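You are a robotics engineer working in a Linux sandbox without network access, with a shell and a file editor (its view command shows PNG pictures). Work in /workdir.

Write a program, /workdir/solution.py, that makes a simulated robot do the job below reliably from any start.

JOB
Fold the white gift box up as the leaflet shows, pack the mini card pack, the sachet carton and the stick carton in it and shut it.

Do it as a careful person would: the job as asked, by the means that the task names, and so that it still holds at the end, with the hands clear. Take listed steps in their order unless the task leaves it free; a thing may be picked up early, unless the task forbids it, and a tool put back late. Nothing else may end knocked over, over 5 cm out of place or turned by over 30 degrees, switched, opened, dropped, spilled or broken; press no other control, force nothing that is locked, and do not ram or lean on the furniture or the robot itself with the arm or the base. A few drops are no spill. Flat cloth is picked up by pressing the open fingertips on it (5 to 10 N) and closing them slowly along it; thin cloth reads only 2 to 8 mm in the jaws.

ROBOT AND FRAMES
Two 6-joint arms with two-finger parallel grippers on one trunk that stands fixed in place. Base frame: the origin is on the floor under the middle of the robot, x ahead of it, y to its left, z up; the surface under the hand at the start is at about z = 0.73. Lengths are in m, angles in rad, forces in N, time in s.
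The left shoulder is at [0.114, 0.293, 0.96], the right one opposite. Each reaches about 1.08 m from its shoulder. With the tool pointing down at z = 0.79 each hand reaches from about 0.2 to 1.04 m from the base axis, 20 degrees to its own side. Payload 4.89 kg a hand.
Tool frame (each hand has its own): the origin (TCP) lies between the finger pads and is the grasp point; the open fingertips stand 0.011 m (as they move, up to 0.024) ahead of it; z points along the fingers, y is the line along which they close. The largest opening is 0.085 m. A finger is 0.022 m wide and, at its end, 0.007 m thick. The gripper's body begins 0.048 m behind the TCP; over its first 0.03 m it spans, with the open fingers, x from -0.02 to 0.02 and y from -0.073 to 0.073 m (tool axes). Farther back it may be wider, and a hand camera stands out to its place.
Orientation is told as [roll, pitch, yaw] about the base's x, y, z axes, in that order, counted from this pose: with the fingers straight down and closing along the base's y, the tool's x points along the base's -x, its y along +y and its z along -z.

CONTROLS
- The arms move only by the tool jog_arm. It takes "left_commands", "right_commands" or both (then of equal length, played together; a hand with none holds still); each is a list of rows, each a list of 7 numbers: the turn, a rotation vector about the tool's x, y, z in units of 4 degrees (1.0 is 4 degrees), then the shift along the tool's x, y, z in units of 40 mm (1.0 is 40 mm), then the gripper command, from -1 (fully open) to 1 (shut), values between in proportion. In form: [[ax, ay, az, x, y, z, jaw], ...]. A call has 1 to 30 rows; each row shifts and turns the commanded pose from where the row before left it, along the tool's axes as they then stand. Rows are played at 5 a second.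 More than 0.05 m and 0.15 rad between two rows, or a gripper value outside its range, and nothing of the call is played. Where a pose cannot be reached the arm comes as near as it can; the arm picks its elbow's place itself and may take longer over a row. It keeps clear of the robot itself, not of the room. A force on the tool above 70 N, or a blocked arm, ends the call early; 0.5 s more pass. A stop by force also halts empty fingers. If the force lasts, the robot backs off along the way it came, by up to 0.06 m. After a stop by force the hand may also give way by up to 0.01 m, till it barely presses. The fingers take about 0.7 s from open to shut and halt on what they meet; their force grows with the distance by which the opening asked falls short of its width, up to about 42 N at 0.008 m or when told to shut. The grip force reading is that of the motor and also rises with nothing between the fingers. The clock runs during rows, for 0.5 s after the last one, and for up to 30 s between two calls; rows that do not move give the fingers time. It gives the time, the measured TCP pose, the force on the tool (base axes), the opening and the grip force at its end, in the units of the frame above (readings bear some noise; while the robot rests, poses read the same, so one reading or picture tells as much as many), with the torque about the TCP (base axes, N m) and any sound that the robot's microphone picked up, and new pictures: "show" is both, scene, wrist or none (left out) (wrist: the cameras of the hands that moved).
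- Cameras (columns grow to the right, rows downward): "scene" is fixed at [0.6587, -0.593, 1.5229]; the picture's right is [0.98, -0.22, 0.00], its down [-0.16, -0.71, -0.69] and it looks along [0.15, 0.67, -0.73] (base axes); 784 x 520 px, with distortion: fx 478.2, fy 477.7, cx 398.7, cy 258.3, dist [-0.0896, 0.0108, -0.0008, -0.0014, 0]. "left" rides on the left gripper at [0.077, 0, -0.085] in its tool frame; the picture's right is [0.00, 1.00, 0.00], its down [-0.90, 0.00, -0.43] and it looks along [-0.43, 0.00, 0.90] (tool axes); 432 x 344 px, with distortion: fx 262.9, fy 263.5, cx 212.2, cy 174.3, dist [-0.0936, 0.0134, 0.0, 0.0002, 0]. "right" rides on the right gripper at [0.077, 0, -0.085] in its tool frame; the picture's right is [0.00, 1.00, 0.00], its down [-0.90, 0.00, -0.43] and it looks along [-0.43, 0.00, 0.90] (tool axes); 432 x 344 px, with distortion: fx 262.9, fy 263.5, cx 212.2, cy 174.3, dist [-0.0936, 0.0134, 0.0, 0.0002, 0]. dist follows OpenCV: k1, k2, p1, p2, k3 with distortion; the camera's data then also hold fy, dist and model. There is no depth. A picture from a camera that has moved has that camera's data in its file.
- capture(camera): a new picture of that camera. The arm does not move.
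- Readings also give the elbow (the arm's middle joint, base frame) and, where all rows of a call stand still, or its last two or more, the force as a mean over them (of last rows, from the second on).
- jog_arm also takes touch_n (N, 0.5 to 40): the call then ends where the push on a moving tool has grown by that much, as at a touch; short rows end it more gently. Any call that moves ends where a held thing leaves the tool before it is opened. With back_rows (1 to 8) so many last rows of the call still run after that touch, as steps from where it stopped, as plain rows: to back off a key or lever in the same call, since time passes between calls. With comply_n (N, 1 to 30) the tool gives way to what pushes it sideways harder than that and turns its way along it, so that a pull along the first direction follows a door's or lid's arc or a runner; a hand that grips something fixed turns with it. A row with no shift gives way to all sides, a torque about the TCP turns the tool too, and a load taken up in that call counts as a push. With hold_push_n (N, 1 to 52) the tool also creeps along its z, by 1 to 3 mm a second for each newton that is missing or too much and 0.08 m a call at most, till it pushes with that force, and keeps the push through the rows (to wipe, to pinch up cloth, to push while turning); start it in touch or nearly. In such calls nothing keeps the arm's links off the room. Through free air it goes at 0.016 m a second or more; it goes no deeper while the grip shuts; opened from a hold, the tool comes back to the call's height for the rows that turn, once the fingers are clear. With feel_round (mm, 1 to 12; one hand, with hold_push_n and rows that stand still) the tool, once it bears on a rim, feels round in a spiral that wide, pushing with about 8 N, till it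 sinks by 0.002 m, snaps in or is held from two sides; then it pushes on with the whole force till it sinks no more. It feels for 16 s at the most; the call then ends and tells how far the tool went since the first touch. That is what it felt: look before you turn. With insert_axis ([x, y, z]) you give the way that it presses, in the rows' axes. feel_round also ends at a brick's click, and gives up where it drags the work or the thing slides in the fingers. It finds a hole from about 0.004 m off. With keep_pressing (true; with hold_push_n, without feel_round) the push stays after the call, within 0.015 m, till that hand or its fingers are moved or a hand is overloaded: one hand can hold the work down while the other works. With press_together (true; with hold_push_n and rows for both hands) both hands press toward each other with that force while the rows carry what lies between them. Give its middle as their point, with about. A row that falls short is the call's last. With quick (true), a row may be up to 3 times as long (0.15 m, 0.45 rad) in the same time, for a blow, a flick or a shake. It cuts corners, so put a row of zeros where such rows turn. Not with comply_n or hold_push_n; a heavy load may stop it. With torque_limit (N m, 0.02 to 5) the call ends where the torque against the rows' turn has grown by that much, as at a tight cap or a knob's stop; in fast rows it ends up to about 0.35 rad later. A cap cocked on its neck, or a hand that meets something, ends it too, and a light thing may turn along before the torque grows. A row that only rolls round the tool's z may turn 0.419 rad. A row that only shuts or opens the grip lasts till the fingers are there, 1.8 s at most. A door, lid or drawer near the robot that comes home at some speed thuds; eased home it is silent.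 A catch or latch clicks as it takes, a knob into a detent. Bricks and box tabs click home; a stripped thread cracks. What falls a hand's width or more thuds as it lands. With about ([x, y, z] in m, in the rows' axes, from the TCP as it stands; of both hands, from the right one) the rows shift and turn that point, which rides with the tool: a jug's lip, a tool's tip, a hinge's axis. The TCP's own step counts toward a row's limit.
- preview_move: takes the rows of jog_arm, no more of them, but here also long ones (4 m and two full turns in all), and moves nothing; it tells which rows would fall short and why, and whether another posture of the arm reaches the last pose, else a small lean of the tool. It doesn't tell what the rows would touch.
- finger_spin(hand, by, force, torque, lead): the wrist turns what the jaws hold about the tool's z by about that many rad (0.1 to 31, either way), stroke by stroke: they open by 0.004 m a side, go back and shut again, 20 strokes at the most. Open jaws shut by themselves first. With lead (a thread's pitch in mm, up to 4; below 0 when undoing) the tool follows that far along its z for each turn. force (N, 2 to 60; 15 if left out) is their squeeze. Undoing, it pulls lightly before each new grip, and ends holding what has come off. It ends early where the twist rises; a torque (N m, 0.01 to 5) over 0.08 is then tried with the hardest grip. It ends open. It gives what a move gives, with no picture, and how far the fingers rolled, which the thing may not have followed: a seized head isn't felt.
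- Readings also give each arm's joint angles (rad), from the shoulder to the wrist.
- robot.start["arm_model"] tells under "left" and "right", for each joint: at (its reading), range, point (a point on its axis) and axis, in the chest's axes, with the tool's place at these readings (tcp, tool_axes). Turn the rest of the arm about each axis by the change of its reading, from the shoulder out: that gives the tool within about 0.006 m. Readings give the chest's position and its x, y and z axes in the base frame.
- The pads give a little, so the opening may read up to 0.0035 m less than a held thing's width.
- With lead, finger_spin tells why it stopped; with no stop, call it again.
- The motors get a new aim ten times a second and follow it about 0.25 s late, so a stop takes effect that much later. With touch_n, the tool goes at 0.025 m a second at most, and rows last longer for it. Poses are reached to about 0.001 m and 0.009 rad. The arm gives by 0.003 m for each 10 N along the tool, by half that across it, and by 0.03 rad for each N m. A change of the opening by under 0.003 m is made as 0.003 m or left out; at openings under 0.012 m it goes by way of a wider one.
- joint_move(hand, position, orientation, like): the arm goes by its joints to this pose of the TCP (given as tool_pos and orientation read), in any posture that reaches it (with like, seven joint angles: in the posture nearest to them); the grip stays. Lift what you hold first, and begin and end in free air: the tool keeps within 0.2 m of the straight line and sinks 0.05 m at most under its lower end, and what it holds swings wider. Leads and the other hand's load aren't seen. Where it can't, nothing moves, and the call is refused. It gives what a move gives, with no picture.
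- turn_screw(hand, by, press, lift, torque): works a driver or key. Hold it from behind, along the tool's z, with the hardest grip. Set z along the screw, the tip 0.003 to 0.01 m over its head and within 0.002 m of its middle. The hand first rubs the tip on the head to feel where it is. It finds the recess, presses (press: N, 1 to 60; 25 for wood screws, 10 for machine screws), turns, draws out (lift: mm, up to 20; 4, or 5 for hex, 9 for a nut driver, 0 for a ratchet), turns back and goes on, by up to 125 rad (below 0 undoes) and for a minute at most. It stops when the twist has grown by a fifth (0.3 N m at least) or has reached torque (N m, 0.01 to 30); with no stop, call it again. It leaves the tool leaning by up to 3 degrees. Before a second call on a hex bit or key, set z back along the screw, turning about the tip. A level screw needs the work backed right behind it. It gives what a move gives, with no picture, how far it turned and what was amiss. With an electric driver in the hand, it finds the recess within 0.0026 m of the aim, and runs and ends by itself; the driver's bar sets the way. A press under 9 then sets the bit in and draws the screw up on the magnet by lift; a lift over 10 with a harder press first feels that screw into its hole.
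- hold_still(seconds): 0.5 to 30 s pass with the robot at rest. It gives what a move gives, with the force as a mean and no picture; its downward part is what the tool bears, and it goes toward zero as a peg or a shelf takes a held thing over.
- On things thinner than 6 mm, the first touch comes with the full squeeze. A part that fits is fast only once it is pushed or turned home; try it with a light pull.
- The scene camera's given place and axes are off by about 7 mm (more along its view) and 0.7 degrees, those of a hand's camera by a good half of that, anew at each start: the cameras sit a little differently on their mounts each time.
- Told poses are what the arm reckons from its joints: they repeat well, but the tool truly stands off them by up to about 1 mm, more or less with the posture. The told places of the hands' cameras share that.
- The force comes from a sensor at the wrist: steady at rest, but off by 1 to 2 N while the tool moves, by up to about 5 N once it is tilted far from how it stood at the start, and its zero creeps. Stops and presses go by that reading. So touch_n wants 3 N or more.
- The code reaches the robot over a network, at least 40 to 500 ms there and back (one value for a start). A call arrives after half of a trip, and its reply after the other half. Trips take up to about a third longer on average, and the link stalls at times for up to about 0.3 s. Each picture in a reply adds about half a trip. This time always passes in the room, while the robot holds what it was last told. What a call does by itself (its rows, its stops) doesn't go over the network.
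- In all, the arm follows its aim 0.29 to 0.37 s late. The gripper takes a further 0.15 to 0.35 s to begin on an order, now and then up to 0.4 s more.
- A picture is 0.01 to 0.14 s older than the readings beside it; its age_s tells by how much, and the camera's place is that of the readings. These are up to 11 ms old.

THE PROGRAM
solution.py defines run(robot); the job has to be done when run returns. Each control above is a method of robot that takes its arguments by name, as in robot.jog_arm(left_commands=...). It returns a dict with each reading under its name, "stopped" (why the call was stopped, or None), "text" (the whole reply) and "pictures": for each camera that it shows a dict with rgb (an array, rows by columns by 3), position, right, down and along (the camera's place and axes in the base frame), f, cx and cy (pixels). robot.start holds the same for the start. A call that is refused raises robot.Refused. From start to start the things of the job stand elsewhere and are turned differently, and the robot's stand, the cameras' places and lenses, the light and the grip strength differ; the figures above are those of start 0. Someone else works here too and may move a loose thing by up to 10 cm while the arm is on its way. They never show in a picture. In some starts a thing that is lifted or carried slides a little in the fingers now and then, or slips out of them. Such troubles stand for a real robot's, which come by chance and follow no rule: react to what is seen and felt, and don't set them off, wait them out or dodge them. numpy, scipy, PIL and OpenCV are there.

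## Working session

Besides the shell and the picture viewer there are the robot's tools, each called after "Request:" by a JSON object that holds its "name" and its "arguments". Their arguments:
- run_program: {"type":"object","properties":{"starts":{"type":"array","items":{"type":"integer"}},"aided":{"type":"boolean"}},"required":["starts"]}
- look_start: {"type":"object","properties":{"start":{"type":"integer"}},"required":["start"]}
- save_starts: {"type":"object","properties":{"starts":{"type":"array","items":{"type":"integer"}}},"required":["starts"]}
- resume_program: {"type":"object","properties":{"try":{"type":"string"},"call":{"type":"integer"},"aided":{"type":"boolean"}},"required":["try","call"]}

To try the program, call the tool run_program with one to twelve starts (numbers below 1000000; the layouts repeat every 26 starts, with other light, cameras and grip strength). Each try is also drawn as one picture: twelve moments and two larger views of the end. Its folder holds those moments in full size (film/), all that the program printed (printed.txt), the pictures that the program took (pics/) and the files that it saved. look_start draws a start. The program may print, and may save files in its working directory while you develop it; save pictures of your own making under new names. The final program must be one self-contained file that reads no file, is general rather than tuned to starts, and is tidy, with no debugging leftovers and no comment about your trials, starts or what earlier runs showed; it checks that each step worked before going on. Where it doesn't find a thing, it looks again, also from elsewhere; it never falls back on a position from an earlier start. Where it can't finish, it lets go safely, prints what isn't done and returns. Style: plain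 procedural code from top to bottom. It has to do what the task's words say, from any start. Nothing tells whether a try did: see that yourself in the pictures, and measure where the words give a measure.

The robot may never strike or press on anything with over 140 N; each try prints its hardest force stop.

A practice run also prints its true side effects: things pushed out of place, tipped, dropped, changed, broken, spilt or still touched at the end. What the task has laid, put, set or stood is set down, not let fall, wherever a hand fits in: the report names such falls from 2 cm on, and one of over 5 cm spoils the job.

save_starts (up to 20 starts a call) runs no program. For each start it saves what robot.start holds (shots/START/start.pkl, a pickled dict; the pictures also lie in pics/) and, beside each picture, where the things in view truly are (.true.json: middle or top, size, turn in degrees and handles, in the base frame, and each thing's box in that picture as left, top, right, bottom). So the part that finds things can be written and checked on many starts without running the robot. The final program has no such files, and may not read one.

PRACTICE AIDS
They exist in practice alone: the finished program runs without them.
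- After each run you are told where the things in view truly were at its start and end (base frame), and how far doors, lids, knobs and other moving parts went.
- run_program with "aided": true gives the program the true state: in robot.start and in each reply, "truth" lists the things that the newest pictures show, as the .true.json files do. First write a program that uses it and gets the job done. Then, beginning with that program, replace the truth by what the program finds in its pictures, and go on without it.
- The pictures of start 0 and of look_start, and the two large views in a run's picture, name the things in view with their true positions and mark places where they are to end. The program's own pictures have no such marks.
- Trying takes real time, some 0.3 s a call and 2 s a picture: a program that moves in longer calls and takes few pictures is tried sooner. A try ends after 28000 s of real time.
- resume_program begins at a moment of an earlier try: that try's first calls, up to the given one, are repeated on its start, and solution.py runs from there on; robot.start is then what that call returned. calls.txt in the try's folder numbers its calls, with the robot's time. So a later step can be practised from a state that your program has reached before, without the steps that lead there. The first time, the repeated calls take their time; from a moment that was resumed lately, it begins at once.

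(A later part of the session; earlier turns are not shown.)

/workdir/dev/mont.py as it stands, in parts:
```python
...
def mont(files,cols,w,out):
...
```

Request:
{"name": "run_program", "arguments": {"starts": [13021,13024,13001,13002,13004,13009,13011,13012,13013,13016,13020,13022]}}

```text
start 13021: the program ran to its end; ended at 847 s after 286 calls; force stops 0; side effects: none; picture: runs/113_start13021/film.png
truly, at the start (base frame, m): white gift box middle [0.792, -0.005, 0.731], turned -176.0 degrees; mini card pack middle [0.787, 0.353, 0.742], turned 149.0 degrees; white gift box inside top [0.792, -0.007, 0.733], turned -176.0 degrees; sachet carton middle [0.746, 0.284, 0.742], turned 148.0 degrees; stick carton middle [0.821, 0.41, 0.742], turned 150.0 degrees; white gift box right back ear middle [0.67, -0.122, 0.731], turned to 0.0 degrees (shut 90.0, open 0.0); white gift box right side middle [0.662, -0.015, 0.731], turned to 0.0 degrees (shut 90.0, open 0.0); white gift box right lid wing middle [0.689, -0.233, 0.731], turned to 0.0 degrees (shut 90.0, open 0.0); gift tray middle [0.781, 0.342, 0.736], turned 149.0 degrees; white gift box right front ear middle [0.654, 0.093, 0.731], turned to -0.0 degrees (shut 90.0, open 0.0); white gift box back wall middle [0.8, -0.116, 0.731], turned to -0.0 degrees (shut 90.0, open 0.0); white gift box lid middle [0.808, -0.221, 0.731], turned to 0.0 degrees (shut 90.0, open 0.0)
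truly, at the end (base frame, m): white gift box middle [0.69, -0.03, 0.731], turned -180.0 degrees; mini card pack middle [0.733, -0.026, 0.741], turned -180.0 degrees; white gift box inside top [0.69, -0.032, 0.733], turned -180.0 degrees; sachet carton middle [0.647, -0.025, 0.741], turned -179.0 degrees; stick carton middle [0.692, -0.084, 0.741], turned -180.0 degrees; white gift box lid middle [0.69, -0.037, 0.79], turned to 91.8 degrees (shut 90.0, open 0.0); white gift box wall top middle [0.689, 0.049, 0.79], turned to 87.3 degrees (shut 90.0, open 0.0); white gift box left lid wing middle [0.785, -0.033, 0.768], turned to 94.9 degrees (shut 90.0, open 0.0); white gift box left side middle [0.792, -0.029, 0.761], turned to 89.3 degrees (shut 90.0, open 0.0); white gift box lid flap middle [0.689, 0.04, 0.766], turned to 88.0 degrees (shut 90.0, open 0.0); white gift box left back ear middle [0.763, -0.108, 0.761], turned to 89.5 degrees (shut 90.0, open 0.0); white gift box inner wall middle [0.689, 0.045, 0.761], turned to 92.0 degrees (shut 90.0, open 0.0); white gift box front wall middle [0.689, 0.052, 0.761], turned to 89.5 degrees (shut 90.0, open 0.0); white gift box back wall middle [0.69, -0.113, 0.761], turned to 87.8 degrees (shut 90.0, open 0.0); white gift box right lid wing middle [0.595, -0.034, 0.768], turned to 95.5 degrees (shut 90.0, open 0.0); white gift box right back ear middle [0.618, -0.109, 0.761], turned to 89.5 degrees (shut 90.0, open 0.0)
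truly, parts that move: white gift box right back ear turns from 90 (shut) to 0 (open) degrees: 0 at the start, -37.6 to 156.2 on the way, 89.5 at the end; white gift box right side turns from 90 (shut) to 0 (open) degrees: 0 at the start, 0 to 149.3 on the way, 89.3 at the end; white gift box right lid wing turns from 90 (shut) to 0 (open) degrees: 0 at the start, 0 to 161.8 on the way, 95.5 at the end; white gift box right front ear turns from 90 (shut) to 0 (open) degrees: -0 at the start, -37.6 to 154.4 on the way, 89.6 at the end; white gift box back wall turns from 90 (shut) to 0 (open) degrees: -0 at the start, -0.1 to 90.4 on the way, 87.8 at the end; white gift box lid turns from 90 (shut) to 0 (open) degrees: 0 at the start, -0.5 to 91.9 on the way, 91.8 at the end; white gift box lid flap turns from 90 (shut) to 0 (open) degrees: 0 at the start, 0 to 135.5 on the way, 88 at the end; white gift box left lid wing turns from 90 (shut) to 0 (open) degrees: 0 at the start, 0 to 160.8 on the way, 94.9 at the end
The box is folded, packed and shut.

start 13024: the program ran to its end; ended at 840 s after 307 calls; force stops 0; side effects: none; picture: runs/113_start13024/film.png
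truly, at the start (base frame, m): white gift box middle [0.792, 0.102, 0.731], turned 179.0 degrees; mini card pack middle [0.895, 0.46, 0.742], turned 160.0 degrees; white gift box inside top [0.792, 0.1, 0.733], turned 179.0 degrees; sachet carton middle [0.867, 0.385, 0.742], turned 159.0 degrees; stick carton middle [0.919, 0.523, 0.742], turned 161.0 degrees; white gift box right lid wing middle [0.67, -0.117, 0.731], turned to 0.0 degrees (shut 90.0, open 0.0); white gift box right back ear middle [0.66, -0.004, 0.731], turned to 0.0 degrees (shut 90.0, open 0.0); white gift box lid middle [0.789, -0.115, 0.731], turned to 0.0 degrees (shut 90.0, open 0.0); white gift box back wall middle [0.79, -0.009, 0.731], turned to -0.0 degrees (shut 90.0, open 0.0); white gift box lid flap middle [0.788, -0.216, 0.731], turned to 0.0 degrees (shut 90.0, open 0.0); white gift box right side middle [0.661, 0.103, 0.731], turned to 0.0 degrees (shut 90.0, open 0.0); white gift box left lid wing middle [0.908, -0.12, 0.731], turned to 0.0 degrees (shut 90.0, open 0.0)
truly, at the end (base frame, m): white gift box middle [0.691, -0.034, 0.731], turned 180.0 degrees; mini card pack middle [0.735, -0.029, 0.741], turned 180.0 degrees; white gift box inside top [0.691, -0.036, 0.733], turned 180.0 degrees; sachet carton middle [0.649, -0.029, 0.741], turned 179.0 degrees; stick carton middle [0.694, -0.088, 0.741], turned 179.0 degrees; white gift box lid middle [0.691, -0.041, 0.789], turned to 92.3 degrees (shut 90.0, open 0.0); white gift box wall top middle [0.692, 0.044, 0.79], turned to 84.8 degrees (shut 90.0, open 0.0); white gift box left lid wing middle [0.786, -0.039, 0.767], turned to 95.3 degrees (shut 90.0, open 0.0); white gift box left side middle [0.793, -0.035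, 0.761], turned to 89.5 degrees (shut 90.0, open 0.0); white gift box lid flap middle [0.692, 0.036, 0.764], turned to 87.5 degrees (shut 90.0, open 0.0); white gift box left back ear middle [0.763, -0.113, 0.761], turned to 89.5 degrees (shut 90.0, open 0.0); white gift box inner wall middle [0.692, 0.041, 0.762], turned to 94.4 degrees (shut 90.0, open 0.0); white gift box front wall middle [0.692, 0.048, 0.761], turned to 89.5 degrees (shut 90.0, open 0.0); white gift box back wall middle [0.69, -0.117, 0.761], turned to 87.9 degrees (shut 90.0, open 0.0); white gift box right lid wing middle [0.596, -0.037, 0.767], turned to 95.9 degrees (shut 90.0, open 0.0); white gift box right back ear middle [0.618, -0.112, 0.761], turned to 89.5 degrees (shut 90.0, open 0.0)
truly, parts that move: white gift box right lid wing turns from 90 (shut) to 0 (open) degrees: 0 at the start, 0 to 162.9 on the way, 95.9 at the end; white gift box right back ear turns from 90 (shut) to 0 (open) degrees: 0 at the start, -40.6 to 157.1 on the way, 89.5 at the end; white gift box lid turns from 90 (shut) to 0 (open) degrees: 0 at the start, -0.4 to 92.4 on the way, 92.3 at the end; white gift box back wall turns from 90 (shut) to 0 (open) degrees: -0 at the start, -0.1 to 90.4 on the way, 87.9 at the end; white gift box lid flap turns from 90 (shut) to 0 (open) degrees: 0 at the start, 0 to 135.3 on the way, 87.5 at the end; white gift box right side turns from 90 (shut) to 0 (open) degrees: 0 at the start, 0 to 150.1 on the way, 89.4 at the end; white gift box left lid wing turns from 90 (shut) to 0 (open) degrees: 0 at the start, 0 to 161.9 on the way, 95.3 at the end; white gift box left back ear turns from 90 (shut) to 0 (open) degrees: 0 at the start, -27.9 to 154.4 on the way, 89.5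 at the end
The box is folded, packed and shut.

start 13001: the program ran to its end; ended at 826 s after 296 calls; force stops 0; side effects: none; picture: runs/113_start13001/film.png
truly, at the start (base frame, m): white gift box middle [0.554, -0.578, 0.731], turned 133.0 degrees; mini card pack middle [0.801, -0.339, 0.742], turned 2.0 degrees; white gift box inside top [0.553, -0.579, 0.733], turned 133.0 degrees; sachet carton middle [0.798, -0.259, 0.742], turned 1.0 degrees; stick carton middle [0.803, -0.406, 0.742], turned 3.0 degrees; white gift box right back ear middle [0.386, -0.556, 0.731], turned to 0.0 degrees (shut 90.0, open 0.0); white gift box right side middle [0.464, -0.483, 0.731], turned to 0.0 degrees (shut 90.0, open 0.0); white gift box right lid wing middle [0.312, -0.641, 0.731], turned to 0.0 degrees (shut 90.0, open 0.0); white gift box right front ear middle [0.543, -0.409, 0.731], turned to -0.0 degrees (shut 90.0, open 0.0); white gift box back wall middle [0.473, -0.654, 0.731], turned to -0.0 degrees (shut 90.0, open 0.0); white gift box lid middle [0.397, -0.726, 0.731], turned to 0.0 degrees (shut 90.0, open 0.0); white gift box front wall middle [0.635, -0.502, 0.731], turned to -0.0 degrees (shut 90.0, open 0.0); white gift box wall top middle [0.658, -0.479, 0.731], turned to -0.0 degrees (shut 90.0, open 0.0); white gift box inner wall middle [0.681, -0.458, 0.731], turned to -0.0 degrees (shut 90.0, open 0.0); white gift box lid flap middle [0.323, -0.795, 0.731], turned to 0.0 degrees (shut 90.0, open 0.0); white gift box left back ear middle [0.565, -0.746, 0.731], turned to 0.0 degrees (shut 90.0, open 0.0)
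truly, at the end (base frame, m): white gift box middle [0.591, -0.456, 0.731], turned 135.0 degrees; mini card pack middle [0.626, -0.484, 0.741], turned -45.0 degrees; sachet carton middle [0.565, -0.423, 0.741], turned -45.0 degrees; stick carton middle [0.555, -0.495, 0.741], turned -44.0 degrees; white gift box lid middle [0.586, -0.461, 0.789], turned to 92.2 degrees (shut 90.0, open 0.0); white gift box wall top middle [0.647, -0.401, 0.79], turned to 87.7 degrees (shut 90.0, open 0.0); white gift box left lid wing middle [0.656, -0.526, 0.767], turned to 94.5 degrees (shut 90.0, open 0.0); white gift box left side middle [0.663, -0.528, 0.761], turned to 89.4 degrees (shut 90.0, open 0.0); white gift box lid flap middle [0.641, -0.406, 0.765], turned to 87.6 degrees (shut 90.0, open 0.0); white gift box inner wall middle [0.644, -0.403, 0.761], turned to 91.6 degrees (shut 90.0, open 0.0); white gift box back wall middle [0.533, -0.515, 0.761], turned to 87.8 degrees (shut 90.0, open 0.0); white gift box front wall middle [0.649, -0.398, 0.761], turned to 89.5 degrees (shut 90.0, open 0.0); white gift box right lid wing middle [0.521, -0.391, 0.767], turned to 93.6 degrees (shut 90.0, open 0.0); white gift box right front ear middle [0.596, -0.35, 0.761], turned to 89.6 degrees (shut 90.0, open 0.0); white gift box right side middle [0.519, -0.384, 0.761], turned to 89.5 degrees (shut 90.0, open 0.0); gift tray middle [0.8, -0.327, 0.736], turned 2.0 degrees
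truly, parts that move: white gift box right back ear turns from 90 (shut) to 0 (open) degrees: 0 at the start, -27.9 to 158.1 on the way, 89.6 at the end; white gift box right side turns from 90 (shut) to 0 (open) degrees: 0 at the start, 0 to 147.1 on the way, 89.5 at the end; white gift box right lid wing turns from 90 (shut) to 0 (open) degrees: 0 at the start, 0 to 158.7 on the way, 93.6 at the end; white gift box right front ear turns from 90 (shut) to 0 (open) degrees: -0 at the start, -28 to 151.9 on the way, 89.6 at the end; white gift box back wall turns from 90 (shut) to 0 (open) degrees: -0 at the start, -0.2 to 90.4 on the way, 87.8 at the end; white gift box lid turns from 90 (shut) to 0 (open) degrees: 0 at the start, -0.5 to 92.6 on the way, 92.2 at the end; white gift box front wall turns from 90 (shut) to 0 (open) degrees: -0 at the start, -0 to 90.5 on the way, 89.5 at the end; white gift box wall top turns from 90 (shut) to 0 (open) degrees: -0 at the start, -0 to 96.9 on the way, 87.7 at the end
The box is folded, packed and shut.

start 13002: the program ran to its end; ended at 876 s after 319 calls; force stops 0; side effects: none; picture: runs/113_start13002/film.png
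truly, at the start (base frame, m): white gift box middle [0.661, -0.377, 0.731], turned 136.0 degrees; mini card pack middle [0.944, -0.113, 0.742], turned 99.0 degrees; white gift box inside top [0.66, -0.378, 0.733], turned 136.0 degrees; sachet carton middle [0.865, -0.126, 0.742], turned 98.0 degrees; stick carton middle [1.01, -0.102, 0.742], turned 100.0 degrees; white gift box back wall middle [0.585, -0.457, 0.731], turned to -0.0 degrees (shut 90.0, open 0.0); white gift box lid middle [0.512, -0.533, 0.731], turned to 0.0 degrees (shut 90.0, open 0.0); white gift box right lid wing middle [0.423, -0.453, 0.731], turned to 0.0 degrees (shut 90.0, open 0.0); white gift box right back ear middle [0.493, -0.364, 0.731], turned to 0.0 degrees (shut 90.0, open 0.0); white gift box left lid wing middle [0.596, -0.618, 0.731], turned to 0.0 degrees (shut 90.0, open 0.0); white gift box lid flap middle [0.442, -0.606, 0.731], turned to 0.0 degrees (shut 90.0, open 0.0); white gift box left back ear middle [0.681, -0.545, 0.731], turned to 0.0 degrees (shut 90.0, open 0.0); white gift box right side middle [0.567, -0.286, 0.731], turned to 0.0 degrees (shut 90.0, open 0.0); white gift box left side middle [0.756, -0.467, 0.731], turned to 0.0 degrees (shut 90.0, open 0.0); white gift box front wall middle [0.738, -0.297, 0.731], turned to -0.0 degrees (shut 90.0, open 0.0); white gift box right front ear middle [0.641, -0.209, 0.731], turned to -0.0 degrees (shut 90.0, open 0.0)
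truly, at the end (base frame, m): white gift box middle [0.656, -0.322, 0.731], turned 135.0 degrees; mini card pack middle [0.689, -0.35, 0.741], turned -46.0 degrees; sachet carton middle [0.631, -0.29, 0.741], turned -46.0 degrees; stick carton middle [0.617, -0.36, 0.741], turned -45.0 degrees; white gift box lid middle [0.651, -0.327, 0.789], turned to 92.3 degrees (shut 90.0, open 0.0); white gift box wall top middle [0.712, -0.267, 0.789], turned to 92.0 degrees (shut 90.0, open 0.0); white gift box left lid wing middle [0.72, -0.393, 0.767], turned to 95.6 degrees (shut 90.0, open 0.0); white gift box left side middle [0.728, -0.395, 0.761], turned to 89.5 degrees (shut 90.0, open 0.0); white gift box lid flap middle [0.706, -0.273, 0.764], turned to 87.5 degrees (shut 90.0, open 0.0); white gift box left front ear middle [0.763, -0.319, 0.761], turned to 89.6 degrees (shut 90.0, open 0.0); white gift box inner wall middle [0.709, -0.27, 0.761], turned to 87.3 degrees (shut 90.0, open 0.0); white gift box back wall middle [0.597, -0.38, 0.761], turned to 87.9 degrees (shut 90.0, open 0.0); white gift box front wall middle [0.715, -0.265, 0.761], turned to 89.5 degrees (shut 90.0, open 0.0); white gift box right lid wing middle [0.587, -0.257, 0.767], turned to 95.1 degrees (shut 90.0, open 0.0); white gift box right front ear middle [0.661, -0.216, 0.761], turned to 89.6 degrees (shut 90.0, open 0.0); white gift box right side middle [0.585, -0.25, 0.761], turned to 89.4 degrees (shut 90.0, open 0.0)
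truly, parts that move: white gift box back wall turns from 90 (shut) to 0 (open) degrees: -0 at the start, -0.4 to 90.4 on the way, 87.9 at the end; white gift box lid turns from 90 (shut) to 0 (open) degrees: 0 at the start, -0.5 to 92.3 on the way, 92.3 at the end; white gift box right lid wing turns from 90 (shut) to 0 (open) degrees: 0 at the start, 0 to 161.5 on the way, 95.1 at the end; white gift box right back ear turns from 90 (shut) to 0 (open) degrees: 0 at the start, -37 to 157.5 on the way, 89.8 at the end; white gift box left lid wing turns from 90 (shut) to 0 (open) degrees: 0 at the start, 0 to 162.4 on the way, 95.6 at the end; white gift box lid flap turns from 90 (shut) to 0 (open) degrees: 0 at the start, 0 to 133.9 on the way, 87.5 at the end; white gift box left back ear turns from 90 (shut) to 0 (open) degrees: 0 at the start, -41.6 to 155 on the way, 89.7 at the end; white gift box right side turns from 90 (shut) to 0 (open) degrees: 0 at the start, 0 to 149.2 on the way, 89.4 at the end
The box is folded, packed and shut.

start 13004: the program ran to its end; ended at 908 s after 318 calls; force stops 0; side effects: none; picture: runs/113_start13004/film.png
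truly, at the start (base frame, m): white gift box middle [0.686, -0.357, 0.731], turned 148.0 degrees; mini card pack middle [0.95, -0.117, 0.742], turned -86.0 degrees; white gift box inside top [0.685, -0.358, 0.733], turned 148.0 degrees; sachet carton middle [1.03, -0.112, 0.742], turned -87.0 degrees; stick carton middle [0.883, -0.121, 0.742], turned -85.0 degrees; white gift box back wall middle [0.627, -0.451, 0.731], turned to -0.0 degrees (shut 90.0, open 0.0); white gift box right back ear middle [0.518, -0.38, 0.731], turned to 0.0 degrees (shut 90.0, open 0.0); white gift box right side middle [0.574, -0.288, 0.731], turned to 0.0 degrees (shut 90.0, open 0.0); white gift box lid middle [0.572, -0.541, 0.731], turned to 0.0 degrees (shut 90.0, open 0.0); white gift box right lid wing middle [0.468, -0.481, 0.731], turned to 0.0 degrees (shut 90.0, open 0.0); white gift box left back ear middle [0.74, -0.517, 0.731], turned to 0.0 degrees (shut 90.0, open 0.0); white gift box front wall middle [0.744, -0.263, 0.731], turned to -0.0 degrees (shut 90.0, open 0.0); white gift box right front ear middle [0.631, -0.197, 0.731], turned to -0.0 degrees (shut 90.0, open 0.0); white gift box left side middle [0.797, -0.426, 0.731], turned to 0.0 degrees (shut 90.0, open 0.0); white gift box left lid wing middle [0.672, -0.607, 0.731], turned to 0.0 degrees (shut 90.0, open 0.0); white gift box wall top middle [0.761, -0.235, 0.731], turned to -0.0 degrees (shut 90.0, open 0.0)
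truly, at the end (base frame, m): white gift box middle [0.656, -0.321, 0.731], turned 135.0 degrees; mini card pack middle [0.689, -0.35, 0.741], turned 135.0 degrees; sachet carton middle [0.63, -0.291, 0.741], turned 135.0 degrees; stick carton middle [0.616, -0.359, 0.741], turned 135.0 degrees; white gift box lid middle [0.651, -0.326, 0.788], turned to 93.4 degrees (shut 90.0, open 0.0); white gift box wall top middle [0.712, -0.266, 0.789], turned to 91.4 degrees (shut 90.0, open 0.0); white gift box left side middle [0.727, -0.394, 0.761], turned to 89.8 degrees (shut 90.0, open 0.0); white gift box lid flap middle [0.706, -0.272, 0.761], turned to 86.5 degrees (shut 90.0, open 0.0); white gift box left front ear middle [0.762, -0.318, 0.761], turned to 89.6 degrees (shut 90.0, open 0.0); white gift box back wall middle [0.597, -0.379, 0.761], turned to 87.9 degrees (shut 90.0, open 0.0); white gift box inner wall middle [0.709, -0.269, 0.761], turned to 87.9 degrees (shut 90.0, open 0.0); white gift box front wall middle [0.714, -0.264, 0.761], turned to 89.5 degrees (shut 90.0, open 0.0); white gift box right lid wing middle [0.586, -0.257, 0.765], turned to 95.0 degrees (shut 90.0, open 0.0); white gift box right front ear middle [0.661, -0.215, 0.761], turned to 89.6 degrees (shut 90.0, open 0.0); white gift box right side middle [0.584, -0.249, 0.761], turned to 89.5 degrees (shut 90.0, open 0.0); gift tray middle [0.962, -0.116, 0.736], turned -86.0 degrees
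truly, parts that move: white gift box back wall turns from 90 (shut) to 0 (open) degrees: -0 at the start, -0.1 to 90.4 on the way, 87.9 at the end; white gift box right back ear turns from 90 (shut) to 0 (open) degrees: 0 at the start, -31.2 to 159.6 on the way, 89.7 at the end; white gift box right side turns from 90 (shut) to 0 (open) degrees: 0 at the start, 0 to 147.8 on the way, 89.5 at the end; white gift box lid turns from 90 (shut) to 0 (open) degrees: 0 at the start, -0.4 to 93.4 on the way, 93.4 at the end; white gift box right lid wing turns from 90 (shut) to 0 (open) degrees: 0 at the start, 0 to 161.4 on the way, 95 at the end; white gift box left back ear turns from 90 (shut) to 0 (open) degrees: 0 at the start, -29 to 151 on the way, 89.5 at the end; white gift box front wall turns from 90 (shut) to 0 (open) degrees: -0 at the start, -0 to 90.5 on the way, 89.5 at the end; white gift box right front ear turns from 90 (shut) to 0 (open) degrees: -0 at the start, -31.3 to 155.8 on the way, 89.6 at the end
Trouble: the item slipped out of the fingers
The box is folded, packed and shut.

start 13009: the program ran to its end; ended at 817 s after 304 calls; force stops 0; side effects: none; picture: runs/113_start13009/film.png
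truly, at the start (base frame, m): white gift box middle [0.656, -0.39, 0.731], turned 139.0 degrees; mini card pack middle [0.929, -0.084, 0.742], turned 153.0 degrees; white gift box inside top [0.655, -0.392, 0.733], turned 139.0 degrees; sachet carton middle [0.893, -0.155, 0.742], turned 152.0 degrees; stick carton middle [0.96, -0.024, 0.742], turned 154.0 degrees; white gift box back wall middle [0.583, -0.474, 0.731], turned to -0.0 degrees (shut 90.0, open 0.0); white gift box right back ear middle [0.487, -0.386, 0.731], turned to 0.0 degrees (shut 90.0, open 0.0); white gift box right lid wing middle [0.421, -0.477, 0.731], turned to 0.0 degrees (shut 90.0, open 0.0); white gift box lid middle [0.513, -0.553, 0.731], turned to 0.0 degrees (shut 90.0, open 0.0); white gift box right side middle [0.557, -0.305, 0.731], turned to 0.0 degrees (shut 90.0, open 0.0); white gift box left back ear middle [0.683, -0.557, 0.731], turned to 0.0 degrees (shut 90.0, open 0.0); white gift box lid flap middle [0.447, -0.629, 0.731], turned to 0.0 degrees (shut 90.0, open 0.0); white gift box left lid wing middle [0.601, -0.635, 0.731], turned to 0.0 degrees (shut 90.0, open 0.0); white gift box left side middle [0.754, -0.476, 0.731], turned to 0.0 degrees (shut 90.0, open 0.0); white gift box right front ear middle [0.628, -0.224, 0.731], turned to -0.0 degrees (shut 90.0, open 0.0); white gift box front wall middle [0.729, -0.307, 0.731], turned to -0.0 degrees (shut 90.0, open 0.0)
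truly, at the end (base frame, m): mini card pack middle [0.691, -0.348, 0.741], turned 134.0 degrees; stick carton middle [0.616, -0.357, 0.741], turned 135.0 degrees; white gift box lid middle [0.65, -0.325, 0.789], turned to 92.3 degrees (shut 90.0, open 0.0); white gift box wall top middle [0.711, -0.265, 0.79], turned to 87.2 degrees (shut 90.0, open 0.0); white gift box left lid wing middle [0.719, -0.391, 0.767], turned to 95.3 degrees (shut 90.0, open 0.0); white gift box left side middle [0.727, -0.393, 0.761], turned to 89.7 degrees (shut 90.0, open 0.0); white gift box lid flap middle [0.706, -0.271, 0.764], turned to 87.5 degrees (shut 90.0, open 0.0); white gift box inner wall middle [0.709, -0.268, 0.761], turned to 92.0 degrees (shut 90.0, open 0.0); white gift box back wall middle [0.596, -0.378, 0.761], turned to 87.9 degrees (shut 90.0, open 0.0); white gift box front wall middle [0.714, -0.263, 0.761], turned to 89.5 degrees (shut 90.0, open 0.0); white gift box right lid wing middle [0.587, -0.255, 0.767], turned to 96.2 degrees (shut 90.0, open 0.0); white gift box right front ear middle [0.661, -0.214, 0.761], turned to 89.6 degrees (shut 90.0, open 0.0); white gift box right side middle [0.584, -0.248, 0.761], turned to 89.8 degrees (shut 90.0, open 0.0); gift tray middle [0.924, -0.094, 0.736], turned 153.0 degrees; box leaflet middle [0.938, -0.66, 0.863], turned -133.0 degrees
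truly, parts that move: white gift box back wall turns from 90 (shut) to 0 (open) degrees: -0 at the start, -0.4 to 90.4 on the way, 87.9 at the end; white gift box right back ear turns from 90 (shut) to 0 (open) degrees: 0 at the start, -49.1 to 159.1 on the way, 90.3 at the end; white gift box right lid wing turns from 90 (shut) to 0 (open) degrees: 0 at the start, 0 to 163.1 on the way, 96.2 at the end; white gift box lid turns from 90 (shut) to 0 (open) degrees: 0 at the start, -0.4 to 92.3 on the way, 92.3 at the end; white gift box right side turns from 90 (shut) to 0 (open) degrees: 0 at the start, 0 to 152.3 on the way, 89.8 at the end; white gift box left back ear turns from 90 (shut) to 0 (open) degrees: 0 at the start, -38.4 to 154.2 on the way, 89.5 at the end; white gift box lid flap turns from 90 (shut) to 0 (open) degrees: 0 at the start, 0 to 134.9 on the way, 87.5 at the end; white gift box left lid wing turns from 90 (shut) to 0 (open) degrees: 0 at the start, 0 to 161.6 on the way, 95.3 at the end
The box is folded, packed and shut.

start 13011: the program ran to its end; ended at 785 s after 294 calls; force stops 0; side effects: none; picture: runs/113_start13011/film.png
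truly, at the start (base frame, m): white gift box middle [0.754, 0.051, 0.731], turned -166.0 degrees; mini card pack middle [0.754, 0.411, 0.742], turned -29.0 degrees; white gift box inside top [0.754, 0.05, 0.733], turned -166.0 degrees; sachet carton middle [0.793, 0.481, 0.742], turned -30.0 degrees; stick carton middle [0.722, 0.352, 0.742], turned -28.0 degrees; white gift box right back ear middle [0.653, -0.085, 0.731], turned to 0.0 degrees (shut 90.0, open 0.0); white gift box right side middle [0.627, 0.02, 0.731], turned to 0.0 degrees (shut 90.0, open 0.0); gift tray middle [0.76, 0.421, 0.736], turned -29.0 degrees; white gift box right lid wing middle [0.691, -0.191, 0.731], turned to 0.0 degrees (shut 90.0, open 0.0); white gift box inner wall middle [0.711, 0.221, 0.731], turned to -0.0 degrees (shut 90.0, open 0.0); white gift box wall top middle [0.719, 0.19, 0.731], turned to -0.0 degrees (shut 90.0, open 0.0); white gift box back wall middle [0.781, -0.056, 0.731], turned to -0.0 degrees (shut 90.0, open 0.0); white gift box right front ear middle [0.601, 0.124, 0.731], turned to -0.0 degrees (shut 90.0, open 0.0); white gift box lid middle [0.806, -0.159, 0.731], turned to 0.0 degrees (shut 90.0, open 0.0); white gift box front wall middle [0.727, 0.159, 0.731], turned to -0.0 degrees (shut 90.0, open 0.0); white gift box lid flap middle [0.831, -0.256, 0.731], turned to 0.0 degrees (shut 90.0, open 0.0)
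truly, at the end (base frame, m): white gift box middle [0.69, -0.031, 0.731], turned 180.0 degrees; mini card pack middle [0.735, -0.027, 0.741], turned -1.0 degrees; white gift box inside top [0.69, -0.033, 0.733], turned 180.0 degrees; sachet carton middle [0.649, -0.026, 0.741], turned 0.0 degrees; stick carton middle [0.688, -0.086, 0.741], turned 0.0 degrees; white gift box lid middle [0.69, -0.038, 0.788], turned to 93.0 degrees (shut 90.0, open 0.0); white gift box wall top middle [0.69, 0.048, 0.789], turned to 93.7 degrees (shut 90.0, open 0.0); white gift box left lid wing middle [0.784, -0.035, 0.766], turned to 95.7 degrees (shut 90.0, open 0.0); white gift box left side middle [0.791, -0.032, 0.761], turned to 89.6 degrees (shut 90.0, open 0.0); white gift box left back ear middle [0.762, -0.11, 0.761], turned to 89.5 degrees (shut 90.0, open 0.0); white gift box lid flap middle [0.69, 0.039, 0.763], turned to 86.9 degrees (shut 90.0, open 0.0); white gift box inner wall middle [0.69, 0.044, 0.761], turned to 85.6 degrees (shut 90.0, open 0.0); white gift box back wall middle [0.689, -0.114, 0.761], turned to 87.9 degrees (shut 90.0, open 0.0); white gift box front wall middle [0.69, 0.051, 0.761], turned to 89.5 degrees (shut 90.0, open 0.0); white gift box right lid wing middle [0.594, -0.034, 0.766], turned to 94.5 degrees (shut 90.0, open 0.0); white gift box right back ear middle [0.617, -0.109, 0.761], turned to 89.6 degrees (shut 90.0, open 0.0)
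truly, parts that move: white gift box right back ear turns from 90 (shut) to 0 (open) degrees: 0 at the start, -42.3 to 156.2 on the way, 89.6 at the end; white gift box right side turns from 90 (shut) to 0 (open) degrees: 0 at the start, 0 to 150.5 on the way, 89.7 at the end; white gift box right lid wing turns from 90 (shut) to 0 (open) degrees: 0 at the start, 0 to 160.5 on the way, 94.5 at the end; white gift box inner wall turns from 90 (shut) to 0 (open) degrees: -0 at the start, -0 to 109.2 on the way, 85.6 at the end; white gift box wall top turns from 90 (shut) to 0 (open) degrees: -0 at the start, -0 to 97.3 on the way, 93.7 at the end; white gift box back wall turns from 90 (shut) to 0 (open) degrees: -0 at the start, -0.2 to 90.4 on the way, 87.9 at the end; white gift box right front ear turns from 90 (shut) to 0 (open) degrees: -0 at the start, -42.4 to 155.9 on the way, 89.6 at the end; white gift box lid turns from 90 (shut) to 0 (open) degrees: 0 at the start, -0.5 to 93 on the way, 93 at the end
The box is folded, packed and shut.

start 13012: the program ran to its end; ended at 877 s after 291 calls; force stops 0; side effects: none; picture: runs/113_start13012/film.png
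truly, at the start (base frame, m): white gift box middle [0.806, 0.021, 0.731], turned 167.0 degrees; mini card pack middle [0.891, 0.336, 0.742], turned 94.0 degrees; white gift box inside top [0.806, 0.019, 0.733], turned 167.0 degrees; sachet carton middle [0.812, 0.33, 0.742], turned 93.0 degrees; stick carton middle [0.958, 0.341, 0.742], turned 95.0 degrees; white gift box right lid wing middle [0.642, -0.167, 0.731], turned to 0.0 degrees (shut 90.0, open 0.0); white gift box right back ear middle [0.656, -0.055, 0.731], turned to 0.0 degrees (shut 90.0, open 0.0); white gift box lid middle [0.759, -0.19, 0.731], turned to 0.0 degrees (shut 90.0, open 0.0); white gift box right side middle [0.679, 0.05, 0.731], turned to 0.0 degrees (shut 90.0, open 0.0); white gift box lid flap middle [0.737, -0.288, 0.731], turned to 0.0 degrees (shut 90.0, open 0.0); white gift box back wall middle [0.782, -0.087, 0.731], turned to -0.0 degrees (shut 90.0, open 0.0)
truly, at the end (base frame, m): white gift box middle [0.691, -0.034, 0.731], turned -180.0 degrees; mini card pack middle [0.734, -0.03, 0.741], turned -180.0 degrees; white gift box inside top [0.691, -0.036, 0.733], turned -180.0 degrees; sachet carton middle [0.648, -0.031, 0.741], turned 180.0 degrees; stick carton middle [0.69, -0.09, 0.741], turned 180.0 degrees; white gift box lid middle [0.691, -0.041, 0.79], turned to 92.0 degrees (shut 90.0, open 0.0); white gift box wall top middle [0.691, 0.044, 0.789], turned to 93.4 degrees (shut 90.0, open 0.0); white gift box left lid wing middle [0.786, -0.038, 0.767], turned to 95.4 degrees (shut 90.0, open 0.0); white gift box left side middle [0.792, -0.034, 0.761], turned to 89.6 degrees (shut 90.0, open 0.0); white gift box lid flap middle [0.691, 0.036,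 0.765], turned to 87.8 degrees (shut 90.0, open 0.0); white gift box left back ear middle [0.763, -0.113, 0.761], turned to 89.5 degrees (shut 90.0, open 0.0); white gift box inner wall middle [0.691, 0.04, 0.761], turned to 85.9 degrees (shut 90.0, open 0.0); white gift box front wall middle [0.691, 0.048, 0.761], turned to 89.5 degrees (shut 90.0, open 0.0); white gift box back wall middle [0.691, -0.117, 0.761], turned to 87.8 degrees (shut 90.0, open 0.0); white gift box right lid wing middle [0.596, -0.038, 0.767], turned to 95.3 degrees (shut 90.0, open 0.0); white gift box right back ear middle [0.618, -0.113, 0.761], turned to 89.6 degrees (shut 90.0, open 0.0)
truly, parts that move: white gift box right lid wing turns from 90 (shut) to 0 (open) degrees: 0 at the start, 0 to 161.3 on the way, 95.3 at the end; white gift box right back ear turns from 90 (shut) to 0 (open) degrees: 0 at the start, -41.4 to 156.1 on the way, 89.6 at the end; white gift box lid turns from 90 (shut) to 0 (open) degrees: 0 at the start, -0.4 to 92 on the way, 92 at the end; white gift box right side turns from 90 (shut) to 0 (open) degrees: 0 at the start, 0 to 150.3 on the way, 89.7 at the end; white gift box lid flap turns from 90 (shut) to 0 (open) degrees: 0 at the start, 0 to 133.7 on the way, 87.8 at the end; white gift box back wall turns from 90 (shut) to 0 (open) degrees: -0 at the start, -0.1 to 90.4 on the way, 87.8 at the end; white gift box left lid wing turns from 90 (shut) to 0 (open) degrees: 0 at the start, 0 to 161.5 on the way, 95.4 at the end; white gift box left back ear turns from 90 (shut) to 0 (open) degrees: 0 at the start, -27.9 to 154.1 on the way, 89.5 at the end
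The box is folded, packed and shut.

start 13013: the program ran to its end; ended at 851 s after 294 calls; force stops 0; side effects: none; picture: runs/113_start13013/film.png
truly, at the start (base frame, m): white gift box middle [0.786, 0.074, 0.731], turned 170.0 degrees; mini card pack middle [0.856, 0.401, 0.742], turned 92.0 degrees; white gift box inside top [0.785, 0.072, 0.733], turned 170.0 degrees; sachet carton middle [0.776, 0.398, 0.742], turned 91.0 degrees; stick carton middle [0.923, 0.404, 0.742], turned 93.0 degrees; white gift box right lid wing middle [0.632, -0.123, 0.731], turned to 0.0 degrees (shut 90.0, open 0.0); white gift box lid middle [0.75, -0.139, 0.731], turned to 0.0 degrees (shut 90.0, open 0.0); white gift box right back ear middle [0.639, -0.01, 0.731], turned to 0.0 degrees (shut 90.0, open 0.0); white gift box lid flap middle [0.733, -0.239, 0.731], turned to 0.0 degrees (shut 90.0, open 0.0); white gift box back wall middle [0.767, -0.035, 0.731], turned to -0.0 degrees (shut 90.0, open 0.0); white gift box left lid wing middle [0.867, -0.162, 0.731], turned to 0.0 degrees (shut 90.0, open 0.0); white gift box right side middle [0.657, 0.096, 0.731], turned to 0.0 degrees (shut 90.0, open 0.0); white gift box left back ear middle [0.897, -0.054, 0.731], turned to 0.0 degrees (shut 90.0, open 0.0); white gift box right front ear middle [0.675, 0.202, 0.731], turned to -0.0 degrees (shut 90.0, open 0.0); white gift box left side middle [0.915, 0.053, 0.731], turned to 0.0 degrees (shut 90.0, open 0.0); white gift box front wall middle [0.804, 0.183, 0.731], turned to -0.0 degrees (shut 90.0, open 0.0)
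truly, at the end (base frame, m): white gift box middle [0.738, -0.032, 0.731], turned 180.0 degrees; mini card pack middle [0.782, -0.028, 0.741], turned 180.0 degrees; white gift box inside top [0.738, -0.033, 0.733], turned 180.0 degrees; sachet carton middle [0.695, -0.028, 0.741], turned 180.0 degrees; stick carton middle [0.739, -0.087, 0.741], turned -180.0 degrees; white gift box lid middle [0.738, -0.039, 0.79], turned to 92.1 degrees (shut 90.0, open 0.0); white gift box wall top middle [0.738, 0.047, 0.79], turned to 88.6 degrees (shut 90.0, open 0.0); white gift box left lid wing middle [0.834, -0.035, 0.767], turned to 94.7 degrees (shut 90.0, open 0.0); white gift box back wall middle [0.738, -0.114, 0.761], turned to 87.8 degrees (shut 90.0, open 0.0); white gift box lid flap middle [0.738, 0.039, 0.765], turned to 87.7 degrees (shut 90.0, open 0.0); white gift box left back ear middle [0.811, -0.11, 0.761], turned to 89.5 degrees (shut 90.0, open 0.0); white gift box left side middle [0.84, -0.032, 0.761], turned to 89.5 degrees (shut 90.0, open 0.0); white gift box inner wall middle [0.738, 0.043, 0.761], turned to 90.7 degrees (shut 90.0, open 0.0); white gift box right lid wing middle [0.644, -0.035, 0.767], turned to 95.4 degrees (shut 90.0, open 0.0); white gift box front wall middle [0.738, 0.05, 0.761], turned to 89.5 degrees (shut 90.0, open 0.0); white gift box right back ear middle [0.666, -0.11, 0.761], turned to 89.5 degrees (shut 90.0, open 0.0)
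truly, parts that move: white gift box right lid wing turns from 90 (shut) to 0 (open) degrees: 0 at the start, 0 to 161.8 on the way, 95.4 at the end; white gift box lid turns from 90 (shut) to 0 (open) degrees: 0 at the start, -0.6 to 92.1 on the way, 92.1 at the end; white gift box right back ear turns from 90 (shut) to 0 (open) degrees: 0 at the start, -32.3 to 156.4 on the way, 89.5 at the end; white gift box lid flap turns from 90 (shut) to 0 (open) degrees: 0 at the start, 0 to 135.1 on the way, 87.7 at the end; white gift box back wall turns from 90 (shut) to 0 (open) degrees: -0 at the start, -0.1 to 90.4 on the way, 87.8 at the end; white gift box left lid wing turns from 90 (shut) to 0 (open) degrees: 0 at the start, 0 to 161 on the way, 94.7 at the end; white gift box right side turns from 90 (shut) to 0 (open) degrees: 0 at the start, 0 to 148.1 on the way, 89.3 at the end; white gift box left back ear turns from 90 (shut) to 0 (open) degrees: 0 at the start, -27.9 to 153.2 on the way, 89.5 at the end
The box is folded, packed and shut.

start 13016: the program ran to its end; ended at 817 s after 293 calls; force stops 0; side effects: none; picture: runs/113_start13016/film.png
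truly, at the start (base frame, m): white gift box middle [0.779, 0.104, 0.731], turned 165.0 degrees; mini card pack middle [0.727, 0.496, 0.742], turned 94.0 degrees; white gift box inside top [0.778, 0.103, 0.733], turned 165.0 degrees; sachet carton middle [0.647, 0.491, 0.742], turned 93.0 degrees; stick carton middle [0.794, 0.5, 0.742], turned 95.0 degrees; white gift box right lid wing middle [0.606, -0.077, 0.731], turned to 0.0 degrees (shut 90.0, open 0.0); white gift box right back ear middle [0.625, 0.034, 0.731], turned to 0.0 degrees (shut 90.0, open 0.0); white gift box lid middle [0.723, -0.104, 0.731], turned to 0.0 degrees (shut 90.0, open 0.0); white gift box lid flap middle [0.696, -0.202, 0.731], turned to 0.0 degrees (shut 90.0, open 0.0); white gift box back wall middle [0.75, -0.003, 0.731], turned to -0.0 degrees (shut 90.0, open 0.0); white gift box right side middle [0.652, 0.138, 0.731], turned to 0.0 degrees (shut 90.0, open 0.0); gift tray middle [0.715, 0.496, 0.736], turned 94.0 degrees; white gift box left lid wing middle [0.837, -0.139, 0.731], turned to 0.0 degrees (shut 90.0, open 0.0); white gift box left back ear middle [0.877, -0.033, 0.731], turned to 0.0 degrees (shut 90.0, open 0.0); white gift box right front ear middle [0.68, 0.242, 0.731], turned to -0.0 degrees (shut 90.0, open 0.0)
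truly, at the end (base frame, m): white gift box middle [0.689, -0.032, 0.731], turned 180.0 degrees; mini card pack middle [0.734, -0.031, 0.741], turned -1.0 degrees; white gift box inside top [0.689, -0.034, 0.733], turned 180.0 degrees; sachet carton middle [0.645, -0.028, 0.741], turned 0.0 degrees; stick carton middle [0.688, -0.087, 0.741], turned 0.0 degrees; white gift box lid middle [0.689, -0.039, 0.789], turned to 92.8 degrees (shut 90.0, open 0.0); white gift box wall top middle [0.689, 0.046, 0.789], turned to 93.5 degrees (shut 90.0, open 0.0); white gift box left lid wing middle [0.784, -0.037, 0.766], turned to 95.3 degrees (shut 90.0, open 0.0); white gift box left side middle [0.791, -0.033, 0.761], turned to 89.6 degrees (shut 90.0, open 0.0); white gift box lid flap middle [0.689, 0.038, 0.763], turned to 87.0 degrees (shut 90.0, open 0.0); white gift box left back ear middle [0.761, -0.111, 0.761], turned to 89.5 degrees (shut 90.0, open 0.0); white gift box inner wall middle [0.689, 0.042, 0.761], turned to 85.8 degrees (shut 90.0, open 0.0); white gift box back wall middle [0.689, -0.115, 0.761], turned to 87.9 degrees (shut 90.0, open 0.0); white gift box front wall middle [0.689, 0.049, 0.761], turned to 89.5 degrees (shut 90.0, open 0.0); white gift box right lid wing middle [0.594, -0.036, 0.766], turned to 94.1 degrees (shut 90.0, open 0.0); white gift box right back ear middle [0.616, -0.111, 0.761], turned to 89.5 degrees (shut 90.0, open 0.0)
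truly, parts that move: white gift box right lid wing turns from 90 (shut) to 0 (open) degrees: 0 at the start, 0 to 159.9 on the way, 94.1 at the end; white gift box right back ear turns from 90 (shut) to 0 (open) degrees: 0 at the start, -35 to 156.1 on the way, 89.5 at the end; white gift box lid turns from 90 (shut) to 0 (open) degrees: 0 at the start, -0.4 to 92.8 on the way, 92.8 at the end; white gift box lid flap turns from 90 (shut) to 0 (open) degrees: 0 at the start, 0 to 134 on the way, 87 at the end; white gift box back wall turns from 90 (shut) to 0 (open) degrees: -0 at the start, -0.1 to 90.4 on the way, 87.9 at the end; white gift box right side turns from 90 (shut) to 0 (open) degrees: 0 at the start, 0 to 148.7 on the way, 89.6 at the end; white gift box left lid wing turns from 90 (shut) to 0 (open) degrees: 0 at the start, 0 to 161.9 on the way, 95.3 at the end; white gift box left back ear turns from 90 (shut) to 0 (open) degrees: 0 at the start, -27.9 to 151.1 on the way, 89.5 at the end
The box is folded, packed and shut.

start 13020: the program ran to its end; ended at 908 s after 302 calls; force stops 0; side effects: none; picture: runs/113_start13020/film.png
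truly, at the start (base frame, m): white gift box middle [0.515, -0.587, 0.731], turned 153.0 degrees; mini card pack middle [0.755, -0.301, 0.742], turned 55.0 degrees; white gift box inside top [0.514, -0.588, 0.733], turned 153.0 degrees; sachet carton middle [0.689, -0.255, 0.742], turned 54.0 degrees; stick carton middle [0.81, -0.339, 0.742], turned 56.0 degrees; white gift box right side middle [0.399, -0.527, 0.731], turned to 0.0 degrees (shut 90.0, open 0.0); white gift box right front ear middle [0.449, -0.431, 0.731], turned to -0.0 degrees (shut 90.0, open 0.0); white gift box right back ear middle [0.35, -0.622, 0.731], turned to 0.0 degrees (shut 90.0, open 0.0); white gift box front wall middle [0.566, -0.488, 0.731], turned to -0.0 degrees (shut 90.0, open 0.0); white gift box back wall middle [0.464, -0.685, 0.731], turned to -0.0 degrees (shut 90.0, open 0.0); white gift box wall top middle [0.581, -0.46, 0.731], turned to -0.0 degrees (shut 90.0, open 0.0); white gift box right lid wing middle [0.308, -0.727, 0.731], turned to 0.0 degrees (shut 90.0, open 0.0); white gift box inner wall middle [0.596, -0.431, 0.731], turned to -0.0 degrees (shut 90.0, open 0.0); white gift box lid middle [0.415, -0.779, 0.731], turned to 0.0 degrees (shut 90.0, open 0.0); white gift box left side middle [0.631, -0.647, 0.731], turned to 0.0 degrees (shut 90.0, open 0.0); white gift box left front ear middle [0.68, -0.551, 0.731], turned to -0.0 degrees (shut 90.0, open 0.0)
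truly, at the end (base frame, m): white gift box middle [0.564, -0.412, 0.731], turned 135.0 degrees; white gift box inside top [0.562, -0.413, 0.733], turned 135.0 degrees; sachet carton middle [0.536, -0.379, 0.741], turned -44.0 degrees; white gift box lid middle [0.559, -0.417, 0.789], turned to 92.7 degrees (shut 90.0, open 0.0); white gift box wall top middle [0.619, -0.356, 0.79], turned to 87.5 degrees (shut 90.0, open 0.0); white gift box left lid wing middle [0.628, -0.481, 0.766], turned to 96.0 degrees (shut 90.0, open 0.0); white gift box left side middle [0.636, -0.483, 0.761], turned to 89.6 degrees (shut 90.0, open 0.0); white gift box lid flap middle [0.613, -0.362, 0.763], turned to 87.1 degrees (shut 90.0, open 0.0); white gift box inner wall middle [0.616, -0.359, 0.761], turned to 91.8 degrees (shut 90.0, open 0.0); white gift box back wall middle [0.505, -0.471, 0.761], turned to 87.9 degrees (shut 90.0, open 0.0); white gift box front wall middle [0.621, -0.354, 0.761], turned to 89.5 degrees (shut 90.0, open 0.0); white gift box right lid wing middle [0.493, -0.348, 0.766], turned to 94.4 degrees (shut 90.0, open 0.0); white gift box right front ear middle [0.567, -0.305, 0.761], turned to 89.6 degrees (shut 90.0, open 0.0); white gift box right side middle [0.491, -0.34, 0.761], turned to 89.5 degrees (shut 90.0, open 0.0); gift tray middle [0.745, -0.294, 0.736], turned 55.0 degrees; box leaflet middle [0.754, -0.821, 0.863], turned -130.0 degrees
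truly, parts that move: white gift box right side turns from 90 (shut) to 0 (open) degrees: 0 at the start, 0 to 147.3 on the way, 89.5 at the end; white gift box right front ear turns from 90 (shut) to 0 (open) degrees: -0 at the start, -29 to 156.1 on the way, 89.6 at the end; white gift box right back ear turns from 90 (shut) to 0 (open) degrees: 0 at the start, -29 to 157.9 on the way, 90 at the end; white gift box front wall turns from 90 (shut) to 0 (open) degrees: -0 at the start, -0 to 90.4 on the way, 89.5 at the end; white gift box back wall turns from 90 (shut) to 0 (open) degrees: -0 at the start, -0.5 to 90.4 on the way, 87.9 at the end; white gift box wall top turns from 90 (shut) to 0 (open) degrees: -0 at the start, -0 to 96.5 on the way, 87.5 at the end; white gift box right lid wing turns from 90 (shut) to 0 (open) degrees: 0 at the start, 0 to 159.9 on the way, 94.4 at the end; white gift box inner wall turns from 90 (shut) to 0 (open) degrees: -0 at the start, -0 to 109.2 on the way, 91.8 at the end
The box is folded, packed and shut.

start 13022: the program ran to its end; ended at 947 s after 311 calls; force stops 0; side effects: none; picture: runs/113_start13022/film.png
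truly, at the start (base frame, m): white gift box middle [0.756, -0.331, 0.731], turned 134.0 degrees; mini card pack middle [0.932, -0.037, 0.742], turned -39.0 degrees; white gift box inside top [0.755, -0.332, 0.733], turned 134.0 degrees; sachet carton middle [0.983, 0.025, 0.742], turned -40.0 degrees; stick carton middle [0.89, -0.088, 0.742], turned -38.0 degrees; white gift box lid middle [0.601, -0.481, 0.731], turned to 0.0 degrees (shut 90.0, open 0.0); white gift box right lid wing middle [0.515, -0.398, 0.731], turned to 0.0 degrees (shut 90.0, open 0.0); white gift box lid flap middle [0.528, -0.551, 0.731], turned to 0.0 degrees (shut 90.0, open 0.0); white gift box back wall middle [0.677, -0.408, 0.731], turned to -0.0 degrees (shut 90.0, open 0.0); white gift box right back ear middle [0.588, -0.312, 0.731], turned to 0.0 degrees (shut 90.0, open 0.0); white gift box left lid wing middle [0.681, -0.569, 0.731], turned to 0.0 degrees (shut 90.0, open 0.0); white gift box left back ear middle [0.77, -0.5, 0.731], turned to 0.0 degrees (shut 90.0, open 0.0); white gift box right side middle [0.666, -0.237, 0.731], turned to 0.0 degrees (shut 90.0, open 0.0); white gift box left side middle [0.847, -0.425, 0.731], turned to 0.0 degrees (shut 90.0, open 0.0); white gift box right front ear middle [0.743, -0.162, 0.731], turned to -0.0 degrees (shut 90.0, open 0.0); gift tray middle [0.94, -0.027, 0.736], turned -39.0 degrees
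truly, at the end (base frame, m): white gift box middle [0.656, -0.32, 0.731], turned 135.0 degrees; mini card pack middle [0.691, -0.35, 0.741], turned -45.0 degrees; sachet carton middle [0.63, -0.288, 0.741], turned -46.0 degrees; white gift box lid middle [0.651, -0.325, 0.788], turned to 92.8 degrees (shut 90.0, open 0.0); white gift box wall top middle [0.712, -0.265, 0.79], turned to 88.3 degrees (shut 90.0, open 0.0); white gift box left side middle [0.728, -0.392, 0.761], turned to 89.6 degrees (shut 90.0, open 0.0); white gift box lid flap middle [0.706, -0.271, 0.763], turned to 87.0 degrees (shut 90.0, open 0.0); white gift box inner wall middle [0.709, -0.267, 0.761], turned to 91.0 degrees (shut 90.0, open 0.0); white gift box back wall middle [0.597, -0.378, 0.761], turned to 87.9 degrees (shut 90.0, open 0.0); white gift box front wall middle [0.714, -0.262, 0.761], turned to 89.5 degrees (shut 90.0, open 0.0); white gift box right lid wing middle [0.586, -0.255, 0.766], turned to 93.8 degrees (shut 90.0, open 0.0); white gift box right front ear middle [0.661, -0.213, 0.761], turned to 89.6 degrees (shut 90.0, open 0.0); white gift box right side middle [0.584, -0.248, 0.761], turned to 89.5 degrees (shut 90.0, open 0.0); gift tray middle [0.94, -0.028, 0.736], turned -39.0 degrees; box leaflet middle [0.952, -0.561, 0.863], turned -133.0 degrees
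truly, parts that move: white gift box lid turns from 90 (shut) to 0 (open) degrees: 0 at the start, -0.5 to 92.8 on the way, 92.8 at the end; white gift box right lid wing turns from 90 (shut) to 0 (open) degrees: 0 at the start, 0 to 158.8 on the way, 93.8 at the end; white gift box lid flap turns from 90 (shut) to 0 (open) degrees: 0 at the start, 0 to 132.8 on the way, 87 at the end; white gift box back wall turns from 90 (shut) to 0 (open) degrees: -0 at the start, -0.1 to 90.4 on the way, 87.9 at the end; white gift box right back ear turns from 90 (shut) to 0 (open) degrees: 0 at the start, -27.9 to 158.3 on the way, 89.6 at the end; white gift box left lid wing turns from 90 (shut) to 0 (open) degrees: 0 at the start, 0 to 160.5 on the way, 94.8 at the end; white gift box left back ear turns from 90 (shut) to 0 (open) degrees: 0 at the start, -29.3 to 152.4 on the way, 89.5 at the end; white gift box right side turns from 90 (shut) to 0 (open) degrees: 0 at the start, 0 to 147 on the way, 89.5 at the end
The box is folded, packed and shut.
```

```bash
cd /workdir && python - <<'E'
import sys,glob,os
sys.path.insert(0,'dev'); from mont import mont
a=[];b=[]
for d in sorted(glob.glob('runs/113_*')):
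    p=sorted(glob.glob(d+'/pics/*.png')); a.append(p[-2]); b.append(p[-1])
mont(a,4,300,'/tmp/a.png'); mont(b,4,300,'/tmp/b.png')
E
```

```text
(no output)
```

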